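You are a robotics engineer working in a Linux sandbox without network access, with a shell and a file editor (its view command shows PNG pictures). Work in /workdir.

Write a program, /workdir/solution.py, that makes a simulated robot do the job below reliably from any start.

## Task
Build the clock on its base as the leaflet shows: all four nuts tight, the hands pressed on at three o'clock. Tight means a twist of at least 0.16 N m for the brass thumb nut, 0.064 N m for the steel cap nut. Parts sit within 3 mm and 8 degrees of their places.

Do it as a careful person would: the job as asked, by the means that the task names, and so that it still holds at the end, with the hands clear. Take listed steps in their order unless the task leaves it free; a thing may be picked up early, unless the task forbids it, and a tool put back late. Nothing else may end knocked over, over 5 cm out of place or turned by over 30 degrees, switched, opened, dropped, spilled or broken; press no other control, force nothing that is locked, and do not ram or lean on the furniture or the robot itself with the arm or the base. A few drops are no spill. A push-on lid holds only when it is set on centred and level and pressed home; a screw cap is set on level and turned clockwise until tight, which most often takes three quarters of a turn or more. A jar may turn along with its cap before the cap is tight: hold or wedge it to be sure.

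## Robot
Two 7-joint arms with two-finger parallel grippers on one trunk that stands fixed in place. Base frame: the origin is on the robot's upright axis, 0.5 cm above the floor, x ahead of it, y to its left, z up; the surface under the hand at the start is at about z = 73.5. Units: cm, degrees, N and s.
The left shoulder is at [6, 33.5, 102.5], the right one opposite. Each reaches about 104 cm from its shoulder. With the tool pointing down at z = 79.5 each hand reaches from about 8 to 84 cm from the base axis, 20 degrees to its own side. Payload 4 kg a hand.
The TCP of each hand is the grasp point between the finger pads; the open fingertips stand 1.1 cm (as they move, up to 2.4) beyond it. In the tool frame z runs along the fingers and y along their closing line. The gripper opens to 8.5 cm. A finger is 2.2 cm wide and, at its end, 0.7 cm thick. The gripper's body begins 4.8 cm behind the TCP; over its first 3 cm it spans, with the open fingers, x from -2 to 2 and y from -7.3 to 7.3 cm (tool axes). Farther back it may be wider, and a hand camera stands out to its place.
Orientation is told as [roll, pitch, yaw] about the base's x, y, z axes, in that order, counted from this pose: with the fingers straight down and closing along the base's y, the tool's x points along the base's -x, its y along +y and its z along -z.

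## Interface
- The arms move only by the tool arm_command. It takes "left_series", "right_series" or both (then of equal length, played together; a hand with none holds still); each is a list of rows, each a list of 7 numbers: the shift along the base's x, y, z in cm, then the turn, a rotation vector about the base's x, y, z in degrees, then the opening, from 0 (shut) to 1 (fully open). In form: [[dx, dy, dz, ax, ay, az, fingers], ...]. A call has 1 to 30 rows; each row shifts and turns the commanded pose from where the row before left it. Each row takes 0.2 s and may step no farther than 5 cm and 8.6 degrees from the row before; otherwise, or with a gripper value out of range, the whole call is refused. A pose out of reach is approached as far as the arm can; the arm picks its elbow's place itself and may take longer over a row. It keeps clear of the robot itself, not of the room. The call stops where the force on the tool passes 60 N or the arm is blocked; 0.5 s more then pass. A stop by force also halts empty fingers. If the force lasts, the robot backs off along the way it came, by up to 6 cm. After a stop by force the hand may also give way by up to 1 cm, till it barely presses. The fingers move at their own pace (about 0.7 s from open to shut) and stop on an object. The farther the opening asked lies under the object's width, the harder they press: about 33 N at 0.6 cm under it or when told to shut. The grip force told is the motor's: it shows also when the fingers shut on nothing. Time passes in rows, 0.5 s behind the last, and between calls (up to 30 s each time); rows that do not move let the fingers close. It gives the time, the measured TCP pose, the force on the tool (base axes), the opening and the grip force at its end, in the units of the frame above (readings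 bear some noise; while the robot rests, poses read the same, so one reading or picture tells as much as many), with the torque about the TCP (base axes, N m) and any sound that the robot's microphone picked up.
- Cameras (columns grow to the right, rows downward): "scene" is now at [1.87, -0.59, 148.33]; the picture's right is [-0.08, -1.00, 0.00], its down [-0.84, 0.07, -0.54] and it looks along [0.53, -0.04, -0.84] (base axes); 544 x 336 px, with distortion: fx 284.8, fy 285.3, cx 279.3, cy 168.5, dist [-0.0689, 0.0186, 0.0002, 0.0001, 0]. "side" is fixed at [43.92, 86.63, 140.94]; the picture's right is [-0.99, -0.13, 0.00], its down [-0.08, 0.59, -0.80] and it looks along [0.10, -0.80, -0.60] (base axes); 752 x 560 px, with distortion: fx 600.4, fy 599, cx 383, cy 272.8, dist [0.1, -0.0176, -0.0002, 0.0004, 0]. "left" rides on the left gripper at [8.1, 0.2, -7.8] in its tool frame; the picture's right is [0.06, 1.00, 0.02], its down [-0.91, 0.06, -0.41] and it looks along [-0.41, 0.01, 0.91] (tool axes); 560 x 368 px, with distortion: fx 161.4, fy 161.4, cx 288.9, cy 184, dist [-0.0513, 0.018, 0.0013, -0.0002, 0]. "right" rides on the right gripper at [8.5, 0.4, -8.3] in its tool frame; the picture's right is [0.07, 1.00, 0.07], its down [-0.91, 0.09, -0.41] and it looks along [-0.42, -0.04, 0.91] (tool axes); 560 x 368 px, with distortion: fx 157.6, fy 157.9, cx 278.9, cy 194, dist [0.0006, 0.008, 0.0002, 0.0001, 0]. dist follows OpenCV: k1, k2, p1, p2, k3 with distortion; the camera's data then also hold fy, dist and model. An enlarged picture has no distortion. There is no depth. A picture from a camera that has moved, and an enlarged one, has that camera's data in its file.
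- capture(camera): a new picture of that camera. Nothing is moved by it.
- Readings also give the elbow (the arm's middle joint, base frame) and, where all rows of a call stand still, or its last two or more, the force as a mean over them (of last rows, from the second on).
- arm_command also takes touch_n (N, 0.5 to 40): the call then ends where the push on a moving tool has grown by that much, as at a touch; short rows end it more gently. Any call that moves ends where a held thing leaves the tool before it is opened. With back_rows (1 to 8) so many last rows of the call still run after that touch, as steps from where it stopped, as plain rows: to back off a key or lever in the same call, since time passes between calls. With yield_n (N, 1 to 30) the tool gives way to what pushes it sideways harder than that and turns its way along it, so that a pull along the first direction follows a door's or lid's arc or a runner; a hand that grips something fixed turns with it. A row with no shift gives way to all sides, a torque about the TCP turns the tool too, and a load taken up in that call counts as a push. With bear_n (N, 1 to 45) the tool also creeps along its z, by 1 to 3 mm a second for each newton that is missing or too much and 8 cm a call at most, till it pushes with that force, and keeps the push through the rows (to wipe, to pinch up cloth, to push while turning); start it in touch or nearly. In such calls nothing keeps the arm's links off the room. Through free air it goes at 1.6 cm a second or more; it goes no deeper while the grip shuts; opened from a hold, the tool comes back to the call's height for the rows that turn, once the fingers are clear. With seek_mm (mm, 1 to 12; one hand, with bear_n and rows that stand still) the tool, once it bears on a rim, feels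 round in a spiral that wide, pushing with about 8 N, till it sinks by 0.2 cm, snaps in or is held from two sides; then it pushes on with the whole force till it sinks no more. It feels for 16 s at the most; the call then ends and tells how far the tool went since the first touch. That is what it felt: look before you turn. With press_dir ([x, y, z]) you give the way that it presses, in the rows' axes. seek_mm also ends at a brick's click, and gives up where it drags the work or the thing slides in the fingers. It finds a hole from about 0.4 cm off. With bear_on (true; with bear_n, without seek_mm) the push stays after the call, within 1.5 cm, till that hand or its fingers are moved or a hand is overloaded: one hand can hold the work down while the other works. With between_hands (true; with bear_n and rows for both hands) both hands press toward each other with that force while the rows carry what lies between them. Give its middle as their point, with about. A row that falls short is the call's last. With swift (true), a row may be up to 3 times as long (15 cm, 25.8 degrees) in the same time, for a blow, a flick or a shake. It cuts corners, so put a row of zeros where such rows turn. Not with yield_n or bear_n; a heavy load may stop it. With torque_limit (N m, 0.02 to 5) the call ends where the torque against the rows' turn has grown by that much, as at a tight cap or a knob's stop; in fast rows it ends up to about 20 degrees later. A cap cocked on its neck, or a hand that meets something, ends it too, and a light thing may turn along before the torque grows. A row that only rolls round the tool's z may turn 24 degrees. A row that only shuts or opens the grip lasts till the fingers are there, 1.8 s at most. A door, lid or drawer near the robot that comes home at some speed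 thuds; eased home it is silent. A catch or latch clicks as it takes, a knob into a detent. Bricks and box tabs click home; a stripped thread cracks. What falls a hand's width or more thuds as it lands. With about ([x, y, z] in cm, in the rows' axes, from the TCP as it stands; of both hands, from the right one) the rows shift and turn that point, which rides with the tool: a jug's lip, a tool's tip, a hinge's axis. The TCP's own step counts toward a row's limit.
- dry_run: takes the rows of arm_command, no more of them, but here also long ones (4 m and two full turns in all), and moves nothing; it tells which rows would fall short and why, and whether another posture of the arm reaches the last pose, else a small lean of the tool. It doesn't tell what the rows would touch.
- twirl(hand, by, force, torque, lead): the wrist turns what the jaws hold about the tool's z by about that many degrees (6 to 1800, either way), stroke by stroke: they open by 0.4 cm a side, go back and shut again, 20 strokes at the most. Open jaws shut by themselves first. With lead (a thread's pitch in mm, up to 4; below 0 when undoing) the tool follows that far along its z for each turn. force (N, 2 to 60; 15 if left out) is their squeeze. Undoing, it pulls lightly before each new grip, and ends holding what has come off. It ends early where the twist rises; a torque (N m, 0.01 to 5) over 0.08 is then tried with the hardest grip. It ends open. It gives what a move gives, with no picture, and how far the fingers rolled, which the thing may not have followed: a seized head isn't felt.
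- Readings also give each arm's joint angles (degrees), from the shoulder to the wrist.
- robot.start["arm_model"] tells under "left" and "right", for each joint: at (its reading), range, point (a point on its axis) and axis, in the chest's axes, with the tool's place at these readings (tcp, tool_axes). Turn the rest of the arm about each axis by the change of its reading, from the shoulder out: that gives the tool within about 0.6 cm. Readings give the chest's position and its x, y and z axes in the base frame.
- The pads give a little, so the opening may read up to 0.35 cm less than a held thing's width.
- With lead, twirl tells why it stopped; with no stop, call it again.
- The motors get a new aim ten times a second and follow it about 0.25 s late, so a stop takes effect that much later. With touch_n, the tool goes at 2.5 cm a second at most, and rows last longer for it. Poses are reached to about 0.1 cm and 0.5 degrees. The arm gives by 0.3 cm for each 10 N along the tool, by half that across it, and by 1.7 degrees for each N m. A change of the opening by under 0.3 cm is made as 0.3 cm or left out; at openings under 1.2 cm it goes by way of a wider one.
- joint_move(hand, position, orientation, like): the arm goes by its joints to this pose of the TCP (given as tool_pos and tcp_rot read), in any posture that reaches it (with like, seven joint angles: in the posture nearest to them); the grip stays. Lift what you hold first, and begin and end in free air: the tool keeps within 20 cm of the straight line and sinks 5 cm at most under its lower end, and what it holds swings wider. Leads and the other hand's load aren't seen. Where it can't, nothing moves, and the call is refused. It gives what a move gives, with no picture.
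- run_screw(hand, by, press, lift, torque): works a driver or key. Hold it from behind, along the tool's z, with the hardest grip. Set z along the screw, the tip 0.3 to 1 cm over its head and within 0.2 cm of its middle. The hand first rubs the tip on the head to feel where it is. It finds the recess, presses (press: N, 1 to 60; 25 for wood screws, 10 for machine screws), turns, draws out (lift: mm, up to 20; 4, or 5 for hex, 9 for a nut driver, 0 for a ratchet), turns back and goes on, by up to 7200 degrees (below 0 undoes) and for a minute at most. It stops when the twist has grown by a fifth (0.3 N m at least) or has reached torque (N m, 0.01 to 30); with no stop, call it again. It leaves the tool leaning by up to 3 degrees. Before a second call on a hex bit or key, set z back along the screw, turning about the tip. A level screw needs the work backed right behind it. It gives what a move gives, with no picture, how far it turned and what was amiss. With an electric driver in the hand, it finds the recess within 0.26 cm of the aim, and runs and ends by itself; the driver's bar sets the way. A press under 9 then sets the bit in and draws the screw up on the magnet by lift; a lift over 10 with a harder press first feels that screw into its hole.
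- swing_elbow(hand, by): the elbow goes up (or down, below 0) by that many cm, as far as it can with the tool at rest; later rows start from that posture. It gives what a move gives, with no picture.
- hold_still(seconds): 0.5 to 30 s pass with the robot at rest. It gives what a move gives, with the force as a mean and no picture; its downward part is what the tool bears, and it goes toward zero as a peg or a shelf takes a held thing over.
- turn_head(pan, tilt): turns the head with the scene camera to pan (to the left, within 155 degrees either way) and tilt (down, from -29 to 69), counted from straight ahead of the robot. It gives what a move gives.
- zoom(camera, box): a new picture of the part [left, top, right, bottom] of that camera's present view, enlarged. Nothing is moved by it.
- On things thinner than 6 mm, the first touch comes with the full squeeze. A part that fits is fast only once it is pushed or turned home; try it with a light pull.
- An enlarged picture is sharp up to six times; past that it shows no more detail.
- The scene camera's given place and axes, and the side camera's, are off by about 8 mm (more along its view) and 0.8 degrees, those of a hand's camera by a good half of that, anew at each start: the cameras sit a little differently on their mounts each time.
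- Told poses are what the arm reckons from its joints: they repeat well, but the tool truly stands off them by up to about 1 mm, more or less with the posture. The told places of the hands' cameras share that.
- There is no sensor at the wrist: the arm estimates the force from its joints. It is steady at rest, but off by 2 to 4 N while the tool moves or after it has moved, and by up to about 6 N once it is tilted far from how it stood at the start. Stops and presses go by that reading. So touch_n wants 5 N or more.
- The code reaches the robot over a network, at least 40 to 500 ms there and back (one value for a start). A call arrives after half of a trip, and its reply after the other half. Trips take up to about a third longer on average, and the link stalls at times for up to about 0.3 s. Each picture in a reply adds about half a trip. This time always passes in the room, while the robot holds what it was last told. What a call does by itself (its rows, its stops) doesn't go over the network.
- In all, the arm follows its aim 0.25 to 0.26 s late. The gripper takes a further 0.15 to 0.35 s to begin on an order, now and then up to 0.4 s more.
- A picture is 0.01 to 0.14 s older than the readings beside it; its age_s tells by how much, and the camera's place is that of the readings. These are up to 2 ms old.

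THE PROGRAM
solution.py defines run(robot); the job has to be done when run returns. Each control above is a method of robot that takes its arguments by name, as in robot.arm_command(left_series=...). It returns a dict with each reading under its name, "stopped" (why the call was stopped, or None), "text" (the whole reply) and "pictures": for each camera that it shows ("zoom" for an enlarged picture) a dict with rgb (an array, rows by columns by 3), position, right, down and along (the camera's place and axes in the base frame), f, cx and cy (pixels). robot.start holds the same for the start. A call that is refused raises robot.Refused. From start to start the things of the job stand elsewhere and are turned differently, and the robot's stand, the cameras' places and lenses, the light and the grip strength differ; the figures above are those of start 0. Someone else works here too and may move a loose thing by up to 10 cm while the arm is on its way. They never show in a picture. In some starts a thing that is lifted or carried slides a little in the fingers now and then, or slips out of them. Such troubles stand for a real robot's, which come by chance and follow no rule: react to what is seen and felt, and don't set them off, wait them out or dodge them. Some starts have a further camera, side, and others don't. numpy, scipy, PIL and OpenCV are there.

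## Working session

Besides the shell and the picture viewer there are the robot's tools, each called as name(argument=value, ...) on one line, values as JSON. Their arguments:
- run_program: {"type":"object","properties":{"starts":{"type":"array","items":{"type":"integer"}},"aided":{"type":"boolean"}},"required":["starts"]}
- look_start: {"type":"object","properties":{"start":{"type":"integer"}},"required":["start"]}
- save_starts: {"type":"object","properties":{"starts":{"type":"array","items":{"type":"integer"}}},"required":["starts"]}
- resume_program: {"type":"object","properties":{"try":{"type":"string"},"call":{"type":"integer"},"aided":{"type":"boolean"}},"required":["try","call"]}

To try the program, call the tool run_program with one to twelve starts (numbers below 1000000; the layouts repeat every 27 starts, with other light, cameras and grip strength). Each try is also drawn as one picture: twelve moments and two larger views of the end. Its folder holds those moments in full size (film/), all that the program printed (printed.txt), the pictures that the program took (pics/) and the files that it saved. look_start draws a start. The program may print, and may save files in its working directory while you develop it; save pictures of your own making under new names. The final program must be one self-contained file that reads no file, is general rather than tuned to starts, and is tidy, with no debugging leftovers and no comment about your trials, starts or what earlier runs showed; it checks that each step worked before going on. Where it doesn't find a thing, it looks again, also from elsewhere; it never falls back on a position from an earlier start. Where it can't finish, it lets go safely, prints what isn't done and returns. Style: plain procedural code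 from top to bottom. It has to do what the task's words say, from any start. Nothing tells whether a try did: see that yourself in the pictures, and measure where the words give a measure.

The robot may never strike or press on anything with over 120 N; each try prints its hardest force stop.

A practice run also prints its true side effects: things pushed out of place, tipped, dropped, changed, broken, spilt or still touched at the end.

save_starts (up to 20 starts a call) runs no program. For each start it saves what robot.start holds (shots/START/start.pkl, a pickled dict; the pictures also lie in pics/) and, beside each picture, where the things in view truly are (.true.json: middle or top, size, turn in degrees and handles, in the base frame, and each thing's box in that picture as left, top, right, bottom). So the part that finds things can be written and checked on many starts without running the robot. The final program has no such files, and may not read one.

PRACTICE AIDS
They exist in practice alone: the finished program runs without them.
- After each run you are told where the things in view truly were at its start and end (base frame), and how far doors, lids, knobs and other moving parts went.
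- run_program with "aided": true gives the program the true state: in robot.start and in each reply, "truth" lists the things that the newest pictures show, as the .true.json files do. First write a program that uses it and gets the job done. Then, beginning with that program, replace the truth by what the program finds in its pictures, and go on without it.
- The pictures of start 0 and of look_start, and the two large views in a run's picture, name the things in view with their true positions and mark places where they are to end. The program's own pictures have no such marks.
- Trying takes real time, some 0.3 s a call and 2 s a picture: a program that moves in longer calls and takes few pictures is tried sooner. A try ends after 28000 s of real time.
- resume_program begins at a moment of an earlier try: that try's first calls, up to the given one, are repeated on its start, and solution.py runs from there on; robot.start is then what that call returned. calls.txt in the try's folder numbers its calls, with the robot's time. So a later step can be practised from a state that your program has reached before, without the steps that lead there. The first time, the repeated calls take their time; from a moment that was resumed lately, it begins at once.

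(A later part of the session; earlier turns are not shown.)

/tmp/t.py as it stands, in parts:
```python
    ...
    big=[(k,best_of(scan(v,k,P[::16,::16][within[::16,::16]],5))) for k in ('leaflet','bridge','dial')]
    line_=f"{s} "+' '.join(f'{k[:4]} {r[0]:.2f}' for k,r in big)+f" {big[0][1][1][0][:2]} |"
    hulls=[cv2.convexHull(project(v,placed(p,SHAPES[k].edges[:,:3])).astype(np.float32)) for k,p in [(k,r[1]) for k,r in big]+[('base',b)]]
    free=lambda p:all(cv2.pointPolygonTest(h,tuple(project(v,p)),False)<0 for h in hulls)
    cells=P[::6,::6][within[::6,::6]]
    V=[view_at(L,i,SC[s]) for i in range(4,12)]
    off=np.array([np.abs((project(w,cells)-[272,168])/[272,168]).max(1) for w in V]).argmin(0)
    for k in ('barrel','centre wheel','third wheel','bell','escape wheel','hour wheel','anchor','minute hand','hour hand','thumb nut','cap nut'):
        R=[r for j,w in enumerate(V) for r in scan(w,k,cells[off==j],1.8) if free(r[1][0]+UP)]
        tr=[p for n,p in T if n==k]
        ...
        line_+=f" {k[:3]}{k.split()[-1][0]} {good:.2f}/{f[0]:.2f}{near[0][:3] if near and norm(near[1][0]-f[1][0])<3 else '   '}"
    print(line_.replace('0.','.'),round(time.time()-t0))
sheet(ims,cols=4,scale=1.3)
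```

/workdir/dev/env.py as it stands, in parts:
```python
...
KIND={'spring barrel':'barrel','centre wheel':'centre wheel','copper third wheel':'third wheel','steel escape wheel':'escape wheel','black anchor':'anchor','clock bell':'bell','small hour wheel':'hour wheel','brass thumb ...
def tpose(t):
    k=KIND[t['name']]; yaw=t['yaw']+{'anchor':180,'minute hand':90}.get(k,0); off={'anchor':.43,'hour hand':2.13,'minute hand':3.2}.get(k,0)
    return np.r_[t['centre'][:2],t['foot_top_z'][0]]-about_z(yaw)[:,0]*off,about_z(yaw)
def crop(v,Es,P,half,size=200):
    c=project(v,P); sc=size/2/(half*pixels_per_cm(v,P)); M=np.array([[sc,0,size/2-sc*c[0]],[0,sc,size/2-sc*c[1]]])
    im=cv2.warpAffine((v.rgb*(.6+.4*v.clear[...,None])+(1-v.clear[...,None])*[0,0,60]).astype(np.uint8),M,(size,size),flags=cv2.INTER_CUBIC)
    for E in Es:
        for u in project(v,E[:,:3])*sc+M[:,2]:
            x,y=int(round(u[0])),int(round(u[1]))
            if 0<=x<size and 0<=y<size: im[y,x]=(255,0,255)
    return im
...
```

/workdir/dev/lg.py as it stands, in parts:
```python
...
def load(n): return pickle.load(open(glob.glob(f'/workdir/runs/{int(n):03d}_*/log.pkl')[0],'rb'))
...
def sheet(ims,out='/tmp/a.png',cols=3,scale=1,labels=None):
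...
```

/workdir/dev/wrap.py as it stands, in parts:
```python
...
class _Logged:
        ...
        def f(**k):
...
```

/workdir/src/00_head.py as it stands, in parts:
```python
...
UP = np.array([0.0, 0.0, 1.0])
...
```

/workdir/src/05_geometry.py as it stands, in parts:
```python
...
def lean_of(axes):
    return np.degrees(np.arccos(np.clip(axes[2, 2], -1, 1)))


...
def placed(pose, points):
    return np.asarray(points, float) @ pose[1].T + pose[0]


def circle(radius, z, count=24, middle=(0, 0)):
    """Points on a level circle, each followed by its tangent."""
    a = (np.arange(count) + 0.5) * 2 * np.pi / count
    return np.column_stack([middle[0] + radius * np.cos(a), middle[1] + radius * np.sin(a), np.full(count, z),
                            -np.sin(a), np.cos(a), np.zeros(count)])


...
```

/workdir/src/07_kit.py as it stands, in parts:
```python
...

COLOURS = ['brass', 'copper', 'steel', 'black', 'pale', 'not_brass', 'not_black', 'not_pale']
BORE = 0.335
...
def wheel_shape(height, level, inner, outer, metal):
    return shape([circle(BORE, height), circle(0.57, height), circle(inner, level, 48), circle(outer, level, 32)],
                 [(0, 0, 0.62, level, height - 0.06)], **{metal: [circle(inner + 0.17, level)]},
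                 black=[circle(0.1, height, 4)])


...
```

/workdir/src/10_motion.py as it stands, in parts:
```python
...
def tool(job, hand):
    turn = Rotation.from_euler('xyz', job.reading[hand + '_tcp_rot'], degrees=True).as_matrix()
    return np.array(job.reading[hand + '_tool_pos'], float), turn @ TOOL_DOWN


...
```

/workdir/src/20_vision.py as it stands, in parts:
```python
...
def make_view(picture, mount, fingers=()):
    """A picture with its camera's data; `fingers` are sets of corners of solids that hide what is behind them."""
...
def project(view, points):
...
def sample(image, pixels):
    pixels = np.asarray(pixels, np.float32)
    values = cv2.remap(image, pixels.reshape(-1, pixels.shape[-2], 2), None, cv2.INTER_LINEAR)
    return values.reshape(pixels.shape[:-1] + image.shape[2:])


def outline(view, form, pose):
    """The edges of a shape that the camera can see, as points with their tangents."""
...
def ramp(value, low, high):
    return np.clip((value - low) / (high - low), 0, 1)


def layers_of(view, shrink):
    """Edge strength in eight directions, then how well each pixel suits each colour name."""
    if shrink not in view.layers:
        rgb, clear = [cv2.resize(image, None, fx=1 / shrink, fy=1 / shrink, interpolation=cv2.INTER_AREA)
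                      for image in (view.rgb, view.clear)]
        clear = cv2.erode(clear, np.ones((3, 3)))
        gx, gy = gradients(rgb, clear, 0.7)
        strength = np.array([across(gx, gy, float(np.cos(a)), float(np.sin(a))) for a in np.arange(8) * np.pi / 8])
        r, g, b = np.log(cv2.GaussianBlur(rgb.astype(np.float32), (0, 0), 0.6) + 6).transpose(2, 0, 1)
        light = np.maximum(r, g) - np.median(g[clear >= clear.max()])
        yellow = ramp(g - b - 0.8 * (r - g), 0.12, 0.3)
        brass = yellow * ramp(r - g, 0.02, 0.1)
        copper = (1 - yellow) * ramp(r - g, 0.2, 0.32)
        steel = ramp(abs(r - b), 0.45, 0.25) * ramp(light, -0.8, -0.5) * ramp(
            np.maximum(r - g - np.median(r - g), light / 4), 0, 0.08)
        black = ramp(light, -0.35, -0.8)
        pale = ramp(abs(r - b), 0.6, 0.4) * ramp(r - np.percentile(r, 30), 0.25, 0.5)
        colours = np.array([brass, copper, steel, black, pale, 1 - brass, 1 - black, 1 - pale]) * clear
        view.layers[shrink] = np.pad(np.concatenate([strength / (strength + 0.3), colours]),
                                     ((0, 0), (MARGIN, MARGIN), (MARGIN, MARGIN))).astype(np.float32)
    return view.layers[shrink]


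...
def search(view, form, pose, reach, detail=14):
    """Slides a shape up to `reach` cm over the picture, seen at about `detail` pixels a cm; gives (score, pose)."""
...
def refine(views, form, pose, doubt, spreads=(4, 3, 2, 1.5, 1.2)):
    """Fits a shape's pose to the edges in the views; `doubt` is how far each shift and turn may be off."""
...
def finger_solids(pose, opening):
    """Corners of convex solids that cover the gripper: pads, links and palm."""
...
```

View /tmp/a.png

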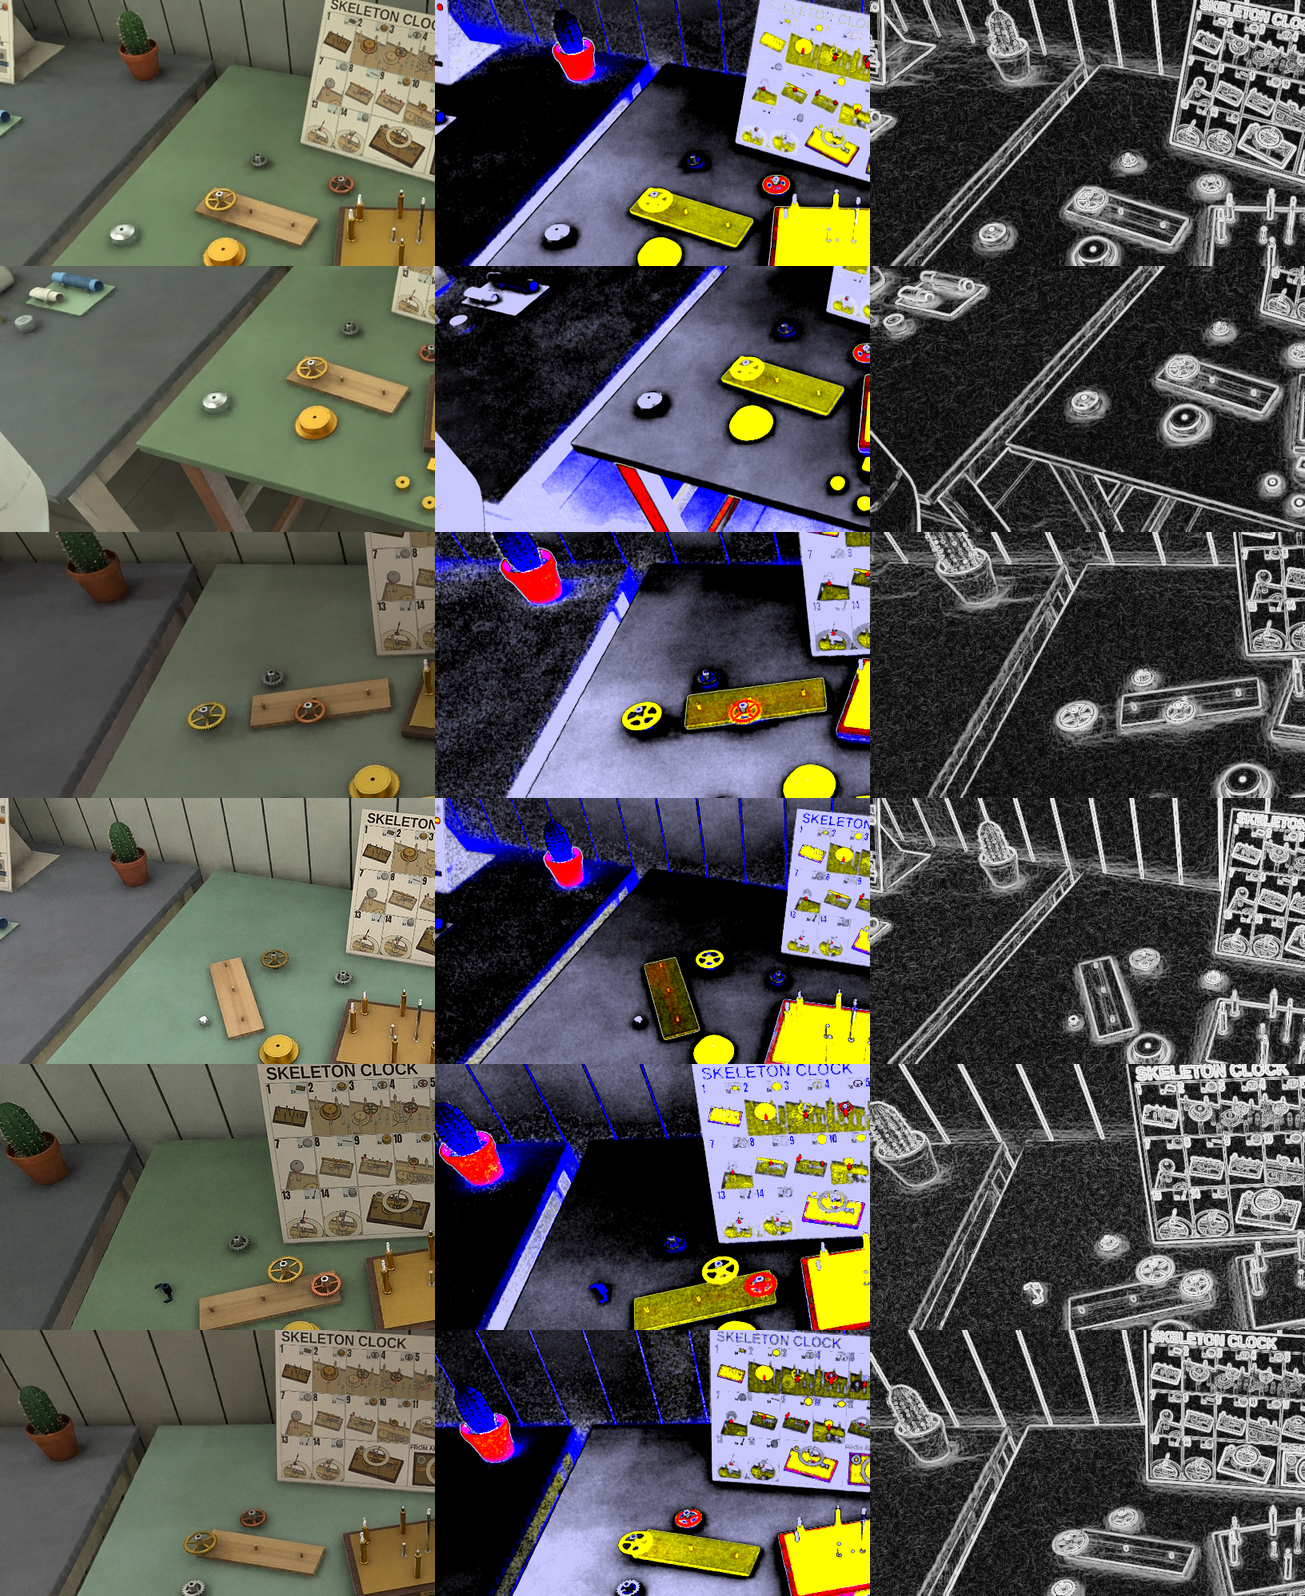

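```bash
cd /workdir && python3 - <<'E'
s=open('src/20_vision.py').read()
a=s.index("        light = np.maximum(r, g)"); b=s.index("        view.layers[shrink] = np.pad")
s=s[:a]+"""        light = np.maximum(r, g) - np.percentile(g[clear >= clear.max()], 60)
        yellow = ramp(g - b - 0.8 * (r - g), 0.12, 0.3)
        brass = yellow * ramp(r - g, 0.02, 0.1)
        copper = (1 - 0.7 * yellow) * ramp(r - g, 0.22, 0.34)
        steel = ramp(abs(r - b), 0.45, 0.25) * ramp(light, -1.0, -0.6)
        black = ramp(light, -0.35, -0.8)
        hole = ramp(cv2.morphologyEx(light, cv2.MORPH_BLACKHAT, np.ones((17, 17))), 0.15, 0.5)
        pale = ramp(abs(r - b), 0.6, 0.4) * ramp(r - np.percentile(r, 30), 0.25, 0.5)
        colours = np.array([brass, copper, steel, black, hole, pale, 1 - brass, 1 - black, 1 - pale]) * clear
"""+s[b:]
open('src/20_vision.py','w').write(s)
s=open('src/07_kit.py').read()
s=s.replace("'black', 'pale'","'black', 'hole', 'pale'").replace("black=[circle(0.1,","hole=[circle(0.1,")
open('src/07_kit.py','w').write(s)
s=open('/tmp/t.py').read()
s=s.replace("cells=P[::6,::6][within[::6,::6]]","busy=cv2.dilate(np.uint8(~bare&(cv2.erode(np.uint8(within),np.ones((7,7)))>0)),np.ones((5,5)))>0; cells=np.array([c for c in P[::6,::6][busy[::6,::6]] if free(c+UP)])")
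s=s.replace("for i in range(4,12)]","for i in range(13,12+len(T)) if T[i-12][0] not in('bridge','dial')]")
s=s.replace("for j,w in enumerate(V) for r in","for j,w in enumerate(V) if (off==j).any() for r in").replace("round(time.time()-t0))","len(cells),round(time.time()-t0))").replace('+f" {big[0][1][1][0][:2]} |"','')
open('/tmp/t.py','w').write(s)
E
python3 /tmp/t.py
```

```text
28 leaf .65 brid .59 dial .76 barb .63/.26cen cenw .71/.34bar thiw .65/.08bar belb .53/.54esc escw .62/.35min houw .69/.41    anca .65/.26    minh .82/.38hou houh .81/.44min thun .61/.23hou capn .72/.55esc 235 22
29 leaf .72 brid .63 dial .87 barb .58/.28cen cenw .67/.35thi thiw .48/.10hou belb .61/.44esc escw .55/.36bel houw .75/.39    anca .74/.29thi minh .80/.37    houh .76/.48min thun .72/.27    capn .68/.51cen 248 20
30 leaf .64 brid .65 dial .81 barb .58/.21cen cenw .71/.36thi thiw .54/.09bar belb .55/.51esc escw .45/.35bel houw .64/.34thi anca .74/.32cen minh .77/.36hou houh .77/.51min thun .72/.24cen capn .72/.51esc 327 20
31 leaf .50 brid .59 dial .78 barb .64/.20cen cenw .65/.36bar thiw .69/.10bar belb .57/.60esc escw .47/.39anc houw .72/.39bar anca .73/.29thi minh .85/.37    houh .81/.59min thun .84/.25hou capn .67/.51cen 239 20
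32 leaf .52 brid .66 dial .81 barb .67/.19cen cenw .66/.38thi thiw .63/.13thi belb .56/.51esc escw .51/.36bel houw .71/.34bar anca .64/.30min minh .85/.41hou houh .83/.53min thun .71/.25hou capn .76/.49cen 261 22
33 leaf .59 brid .75 dial .79 barb .67/.23    cenw .64/.35bar thiw .66/.10bar belb .58/.53esc escw .44/.38anc houw .69/.34bar anca .66/.26    minh .81/.37    houh .77/.50min thun .78/.24hou capn .71/.50    208 17
34 leaf .63 brid .52 dial .80 barb .61/.26cen cenw .63/.31bar thiw .63/.14thi belb .58/.58esc escw .56/.37hou houw .65/.36bar anca .65/.29thi minh .85/.37    houh .79/.60min thun .73/.23hou capn .68/.53esc 233 19
35 leaf .78 brid .72 dial .76 barb .59/.19cen cenw .71/.31bar thiw .58/.08    belb .55/.52esc escw .58/.36cen houw .65/.35bar anca .68/.36min minh .78/.39hou houh .77/.46min thun .77/.23hou capn .67/.55cen 258 20
36 leaf .72 brid .47 dial .86 barb .60/.40cen cenw .72/.34bar thiw .64/.15thi belb .52/.54esc escw .47/.36bel houw .68/.44    anca .64/.29thi minh .75/.39    houh .76/.51min thun .84/.25hou capn .77/.46bel 224 20
37 leaf .69 brid .66 dial .88 barb .65/.16cen cenw .63/.29bar thiw .60/.08bar belb .54/.53esc escw .55/.37anc houw .75/.35bar anca .71/.32min minh .70/.38hou houh .78/.47min thun .82/.24hou capn .77/.49esc 240 19
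38 leaf .69 brid .56 dial .86 barb .68/.23cen cenw .71/.34bar thiw .64/.10    belb .58/.51esc escw .57/.38anc houw .69/.38bar anca .68/.31cen minh .82/.38hou houh .80/.51min thun .84/.25hou capn .79/.55cen 263 18
39 leaf .71 brid .56 dial .84 barb .60/.25cen cenw .70/.35bar thiw .66/.13esc belb .63/.45esc escw .47/.38thu houw .67/.34bar anca .75/.34min minh .86/.41hou houh .85/.55min thun .55/.25cen capn .70/.55bel 231 20
```

```bash
cd /workdir && cat > /tmp/t2.py <<'E'
import sys; sys.path.insert(0,'/workdir/dev')
from env import *
CORR={'left':np.array([-0.111,-0.613,-0.193,-0.022,0.008,-0.004]),'right':np.array([-0.281,-0.14,-0.34,0.002,-0.004,0.005])}
D={e['tag']:e for e in load(6)}; ims=[]
for n,k in KIND.items():
    if k=='base': continue
    V=[]
    for i in range(3):
        e=D[f'{n}z{i}']; h=D[f'{n}{i}']['cam']; V.append(make_view(e['pic'],CORR[h],finger_solids(tool(SimpleNamespace(reading=e['read']),h),e['read'][h+'_opening'])))
    t=min((t for t in D[f'{n}0']['truth'] if t['name']==n),key=lambda t:norm(project(V[0],t['centre'])-[280,184])); tp=tpose(t); f=SHAPES[k]
    s0,p=search(V[0],f,tp,1); s1,p=refine(V,f,p,[.3,.3,.3,.05,.05,.05 if len(f.turns)>1 else 1e-4])
    piv=f.edges[:,:3].mean(0); mono=[refine([v],f,p,[.3,.3,.3,.05,.05,.05 if len(f.turns)>1 else 1e-4])[1] for v in V]
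    print(f'{k:13}',round(s0,2),round(s1,2),p[0]-tp[0],round(lean_of(p[1]),1),'mono depth',np.array([norm(placed(m,piv)-v.origin)-norm(placed(p,piv)-v.origin) for m,v in zip(mono,V)]),np.array([lean_of(m[1].T@p[1]) for m in mono]).round(1))
    if k=='dial':
        u,w=np.meshgrid(np.arange(-1.5,4.8,.01),np.arange(8.2,5,-.01)); im=sample(V[2].rgb,project(V[2],placed(p,np.stack([u,w,0*u+1.5],-1)))); im[(abs(u*2-np.round(u*2))<.02)&(abs(w*2-np.round(w*2))<.02)]=(0,0,255); dial=im
    elif k!='bridge': ims.append(crop(V[0],[outline(V[0],f,p)],placed(p,piv),np.ptp(f.edges[:,:2],axis=0).max()*.62+.3,320))
sheet(ims+[dial[:,:315],dial[:,315:]],cols=5)
E
python3 /tmp/t2.py
```

```text
barrel        0.54 0.49 [-0.063 -0.059 -0.038] 0.7 mono depth [ 0.146 -0.198  0.182] [3.7 3.3 1.9]
centre wheel  0.64 0.49 [-0.011 -0.048 -0.031] 0.3 mono depth [ 0.011 -0.008  0.028] [0.9 0.6 0.5]
third wheel   0.55 0.36 [-0.068  0.115  0.112] 1.4 mono depth [-0.155 -0.033 -0.204] [0.4 0.6 1.4]
escape wheel  0.55 0.25 [-0.165 -0.072 -0.031] 2.9 mono depth [-0.105 -0.175  0.015] [0.5 0.4 2.1]
anchor        0.76 0.36 [-0.063  0.125  0.058] 1.9 mono depth [-0.044 -0.32  -0.122] [0.5 4.5 1.6]
bell          0.58 0.48 [-0.022 -0.005 -0.048] 0.9 mono depth [ 0.003 -0.147 -0.013] [1.  1.4 2.9]
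hour wheel    0.76 0.67 [ 0.026  0.047 -0.024] 0.2 mono depth [-0.004  0.007  0.038] [0.1 0.2 0.3]
thumb nut     0.87 0.81 [-0.016  0.021  0.02 ] 0.3 mono depth [-0.002  0.023  0.051] [0.2 1.5 0.8]
hour hand     0.8 0.71 [ 0.032  0.001 -0.103] 1.0 mono depth [-0.125  0.141  0.067] [1.9 1.  1.7]
minute hand   0.78 0.76 [-0.004 -0.039 -0.121] 1.5 mono depth [ 0.048  0.169 -0.189] [0.7 1.  2.6]
cap nut       0.63 0.5 [-0.02   0.002 -0.037] 0.4 mono depth [-0.013  0.164 -0.04 ] [1.2 1.4 0.9]
bridge        0.87 0.88 [-0.06  -0.036 -0.074] 0.4 mono depth [-0.045  0.044  0.043] [2.1 0.2 1.9]
dial          0.86 0.84 [-0.074 -0.033 -0.163] 0.6 mono depth [0.022 0.037 0.011] [0.5 0.9 1.3]
```

View /tmp/a.png

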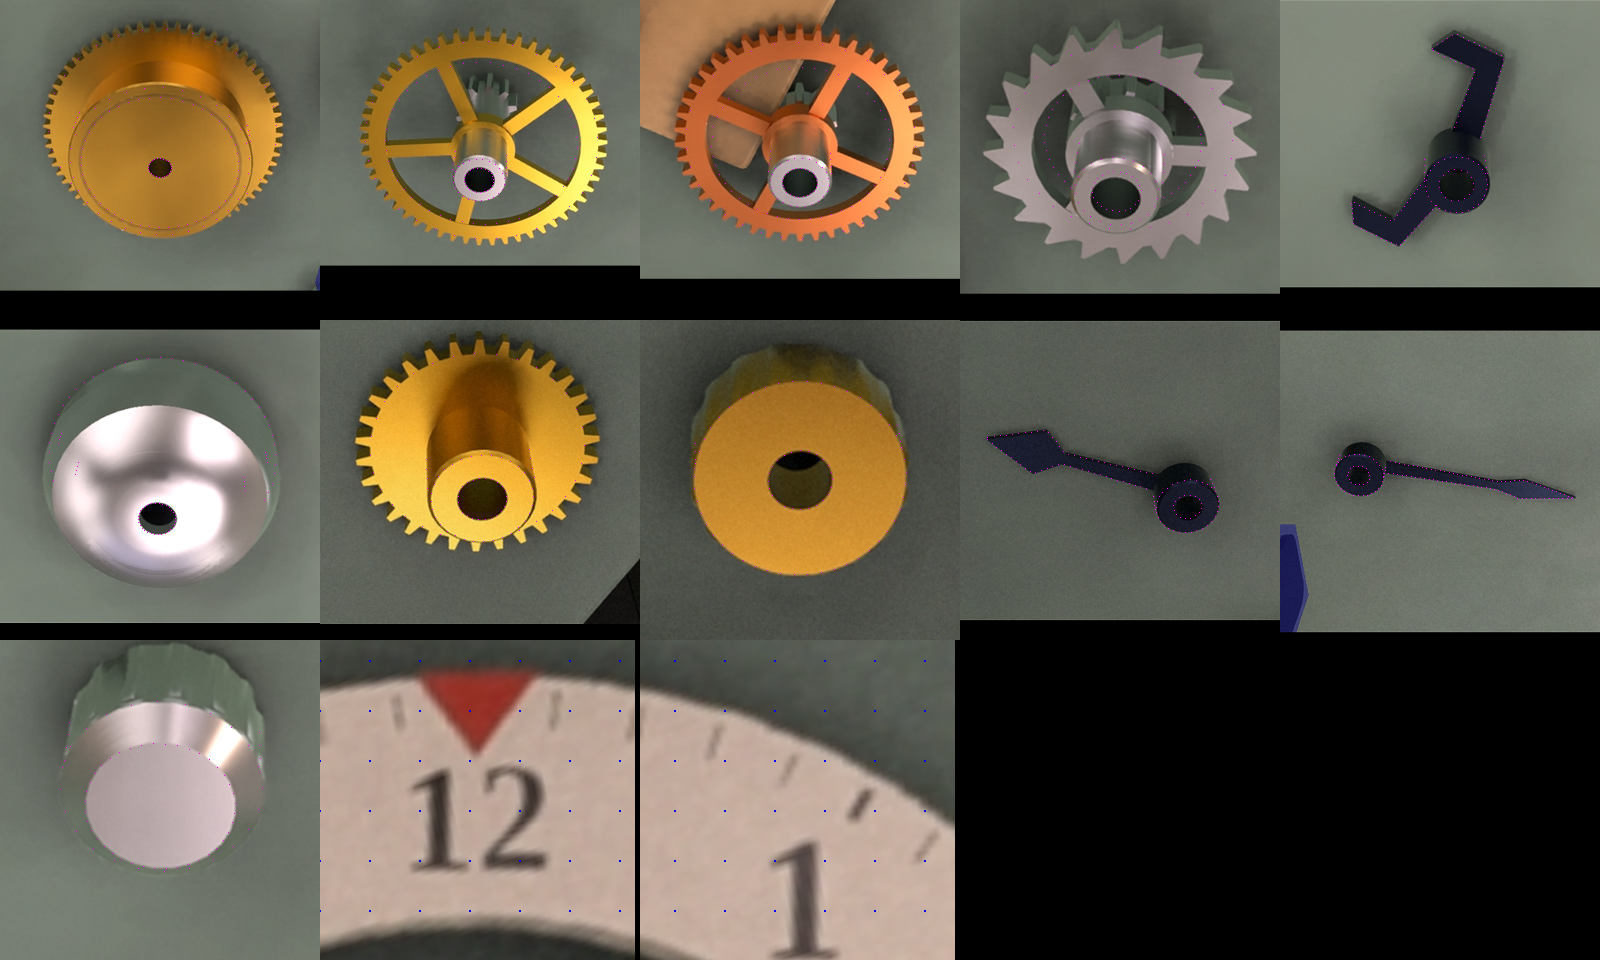

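```bash
cd /workdir && ls src dev runs && cat src/00_head.py src/05_geometry.py src/07_kit.py
```

```text
dev:
ba0.py
ba1.py
ba2.py
c1.py
cal12.pkl
e1.py
e2.py
e3.py
e4.py
e5.py
e6.py
e7.py
e8.py
env.py
geo.py
geo2.py
kin_test.py
lay.py
lg.py
lib0.py
lib1.py
pr.sh
scene12.pkl
t_cal.py
t_col.py
tri0.py
vis0.py
wrap.py

runs:
001_start0
003_start1
004_start0
005_start0
006_start27
007_start27
008_start27
009_start0
010_start0
011_start0
012_start28
012_start29
012_start30
012_start31
012_start32
012_start33
012_start34
012_start35
012_start36
012_start37
012_start38
012_start39

src:
00_head.py
05_geometry.py
07_kit.py
10_motion.py
20_vision.py
30_base.py
40_survey.py
from types import SimpleNamespace

import cv2
import numpy as np
from numpy.linalg import norm
from scipy.optimize import least_squares
from scipy.spatial.transform import Rotation

UP = np.array([0.0, 0.0, 1.0])
LEVEL = np.eye(3)
STILL = [0.0] * 6
TOOL_DOWN = np.diag([-1.0, 1.0, -1.0])
SIDE = {'left': 1, 'right': -1}
SHOULDER = {hand: np.array([6.0, 33.3 * side, 102.5]) for hand, side in SIDE.items()}
UPPER_ARM, FOREARM, WRIST, WIDEST = 42.07, 31.43, 30.95, 8.5


# ---------------------------------------------------------------- geometry

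def about_z(deg):
    c, s = np.cos(np.radians(deg)), np.sin(np.radians(deg))
    return np.array([[c, -s, 0], [s, c, 0], [0, 0, 1.0]])


def rodrigues(vector):
    return cv2.Rodrigues(np.asarray(vector, float))[0]


def wrap(deg):
    return (deg + 180) % 360 - 180


def bearing(vector):
    return np.degrees(np.arctan2(vector[1], vector[0]))


def lean_of(axes):
    return np.degrees(np.arccos(np.clip(axes[2, 2], -1, 1)))


def chain(first, second):
    """A pose is (position, axes as columns); this gives `second`, told in the frame `first`, in the outer frame."""
    return first[0] + first[1] @ second[0], first[1] @ second[1]


def inverse(pose):
    return -pose[1].T @ pose[0], pose[1].T


def placed(pose, points):
    return np.asarray(points, float) @ pose[1].T + pose[0]


def circle(radius, z, count=24, middle=(0, 0)):
    """Points on a level circle, each followed by its tangent."""
    a = (np.arange(count) + 0.5) * 2 * np.pi / count
    return np.column_stack([middle[0] + radius * np.cos(a), middle[1] + radius * np.sin(a), np.full(count, z),
                            -np.sin(a), np.cos(a), np.zeros(count)])


def line(a, b, count):
    a, b = np.array(a, float), np.array(b, float)
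    along = (np.arange(count)[:, None] + 0.5) / count
    return np.hstack([a + (b - a) * along, np.tile((b - a) / norm(b - a), (count, 1))])


def mirrored(corners, z, step):
    """Points on a level polyline and on its mirror image across the x axis."""
    half = np.vstack([line((*a, z), (*b, z), max(1, round(norm(np.subtract(a, b)) / step)))
                      for a, b in zip(corners, corners[1:])])
    return np.vstack([half, half * [1, -1, 1, 1, -1, 1]])


def rectangle(x, y, z, step):
    return mirrored([(x, 0), (x, y), (-x, y), (-x, 0)], z, step)


def grid(middle, half_x, half_y, step):
    """Level points round a middle, as rows by columns by 3."""
    x, y = np.meshgrid(*[np.arange(-half, half + 1e-6, step) for half in (half_x, half_y)], indexing='ij')
    return np.stack([x, y, 0 * x], -1) + middle


# ---------------------------------------------------------------- the kit (cm)

COLOURS = ['brass', 'copper', 'steel', 'black', 'hole', 'pale', 'not_brass', 'not_black', 'not_pale']
BORE = 0.335


def shape(edges, drums=(), turns=(0,), **patches):
    """What a thing looks like: sharp edges, upright cylinders (x, y, radius, bottom, top) and coloured points.

    `turns` are the directions to try when looking for it; the first colour is its main one."""
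    return SimpleNamespace(edges=np.vstack(edges), drums=np.array(drums, float).reshape(-1, 5), turns=turns,
                           patches=[(8 + COLOURS.index(name), np.vstack(points)[:, :3])
                                    for name, points in patches.items()])


def wheel_shape(height, level, inner, outer, metal):
    return shape([circle(BORE, height), circle(0.57, height), circle(inner, level, 48), circle(outer, level, 32)],
                 [(0, 0, 0.62, level, height - 0.06)], **{metal: [circle(inner + 0.17, level)]},
                 hole=[circle(0.1, height, 4)])


def hand_shape(neck, wide, half_width, tip):
    blade = [(0.8, 0.22), (neck, 0.15), (wide, half_width), (tip, 0)]
    beside = [(1.8, 0.6), (neck, 0.55), (wide, half_width + 0.35), (tip + 0.6, 0.05)]
    return shape([circle(BORE, 0.9, 16), circle(0.75, 0.9, 32), mirrored(blade, 0.15, 0.15)], [(0, 0, 0.75, 0, 0.9)],
                 range(0, 360, 4), black=[circle(0.55, 0.9, 8), line((0.8, 0, 0.1), (tip - 0.4, 0, 0.1), 16),
                        circle(0.6 * half_width, 0.1, 6, (wide + 0.1, 0))], not_black=[mirrored(beside, 0.1, 0.3)])


def leaflet_border(inset):
    """The A3 leaflet stands on its long edge and leans back along x."""
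    border = rectangle(14.85 - inset, 21 - inset, 0, 1.5) + [14.85, 0, 0, 0, 0, 0]
    return (border.reshape(-1, 3) @ rodrigues([0, np.radians(62), 0])).reshape(-1, 6)


# Pins of the base: x, y, tip, shoulder, radius under the shoulder. x points to three o'clock, y to twelve.
PINS = {
    'centre': (0, 0, 12.55, 2.45, 0.45), 'barrel': (-4.45, 0, 5.3, 2.4, 0.45), 'third': (3.64, 0, 7.5, 4.4, 0.45),
    'escape': (6.9, 0, 7.5, 4.95, 0.45), 'anchor': (9.9, 0, 7.5, 5.85, 0.45), 'bell': (-10.5, 5.0, 8.2, 6.3, 0.58),
    'three': (11.8, 0, 9.5, 7.55, 0.58), 'nine': (-11.8, 0, 9.5, 7.55, 0.58),
    'one': (3.3, 5.7, 8.87, 7.9, 0.47), 'five': (3.3, -5.7, 8.87, 7.9, 0.47),
    'seven': (-3.3, -5.7, 8.87, 7.9, 0.47), 'eleven': (-3.3, 5.7, 8.87, 7.9, 0.47),
}
PLATE = 2.25
ANCHOR_ARM = [(-0.27, 0.6), (0.12, 2.35), (1.2, 2.33), (1.48, 1.83), (0.5, 1.87), (0.3, 0.55)]

# Each shape has its origin at the foot of its axis.
SHAPES = {
    'base': shape([rectangle(13.3, 7.55, PLATE, 0.6)],
                  [(x, y, r, PLATE, shoulder) for x, y, _, shoulder, r in PINS.values() if shoulder > 3],
                  range(0, 180, 4), brass=[rectangle(12.6, 6.9, PLATE, 2), rectangle(8, 3, PLATE, 3)],
                  not_brass=[rectangle(14, 8.2, 2, 2)]),
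    'leaflet': shape([leaflet_border(0)], (), range(-40, 41, 2), pale=[leaflet_border(0.4)],
                     not_pale=[leaflet_border(-1.5)]),
    'pin': shape([circle(0.19, 0), circle(0.295, -0.11)], [(0, 0, 0.295, -0.7, -0.11)]),
    'barrel': shape([circle(BORE, 2), circle(2.29, 2, 48), circle(2.6, 2, 32), circle(3.62, 0.35, 32)],
                    [(0, 0, 2.72, 0.35, 1.85)], brass=[circle(1.2, 2), circle(2, 2)], hole=[circle(0.1, 2, 4)]),
    'centre wheel': wheel_shape(4.0, 2.7, 2.3, 2.8, 'brass'),
    'third wheel': wheel_shape(2.6, 1.3, 1.86, 2.4, 'copper'),
    'escape wheel': wheel_shape(2.4, 1.2, 1.14, 1.6, 'steel'),
    'anchor': shape([circle(BORE, 1.5, 16), circle(0.6, 1.5, 32), mirrored(ANCHOR_ARM, 0.25, 0.12)],
                    [(0, 0, 0.62, 0, 1.45)], range(0, 360, 6),
                    black=[circle(0.45, 1.4, 6), mirrored([(0, 0.6), (0.3, 2.1), (1.3, 2.1)], 0.2, 0.25)],
                    not_black=[mirrored([(1.1, 0.9), (1.1, 1.4)], 0.2, 0.2),
                               mirrored([(-0.6, 1.2), (-0.2, 2.8), (1.6, 2.8)], 0.2, 0.4)]),
    'bell': shape([circle(0.355, 2.1, 32), circle(2.4, 0, 64)], [(0, 0, 2.2, 0, 0.7), (0, 0, 1.7, 0.7, 1.5)],
                  steel=[circle(0.7, 2.05, 8), circle(1.3, 1.8, 12)], hole=[circle(0.1, 2.1, 4)]),
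    'bridge': shape([rectangle(13.1, 1.1, 0.5, 0.5)] + [circle(BORE, 0.5, 24, (x, 0)) for x in (-11.8, 0, 11.8)],
                    (), range(0, 180, 2), brass=[rectangle(12.7, 0.65, 0.5, 1.5)],
                    not_brass=[rectangle(13.9, 1.9, 0.3, 1.5)]),
    'thumb nut': shape([circle(BORE, 1.1), circle(1.1, 1.1, 48)], [(0, 0, 1.1, 0, 1.1)],
                       brass=[circle(0.75, 1.1, 12)], not_brass=[circle(1.55, 0.5)], hole=[circle(0.1, 1.1, 4)]),
    'hour wheel': shape([circle(BORE, 1.6), circle(0.7, 1.6, 32), circle(1.58, 0.3, 32)], [(0, 0, 0.75, 0.3, 1.55)],
                        brass=[circle(1.25, 0.3)], hole=[circle(0.1, 1.6, 4)]),
    'dial': shape([circle(7.82, 1.5, 96), circle(5.33, 1.5, 72)], pale=[circle(5.7, 1.5), circle(7.4, 1.5)],
                  not_pale=[circle(4.4, 1.5), circle(8.7, 1.5)]),
    'hour hand': hand_shape(3.1, 3.7, 0.62, 5.05),
    'minute hand': hand_shape(4.5, 5.35, 0.38, 7.15),
    'cap nut': shape([circle(0.65, 1.4, 40), circle(0.89, 1.11)], [(0, 0, 0.88, 0, 1.11)],
                     steel=[circle(0.1, 1.4, 4), circle(0.4, 1.4, 6)]),
}
```

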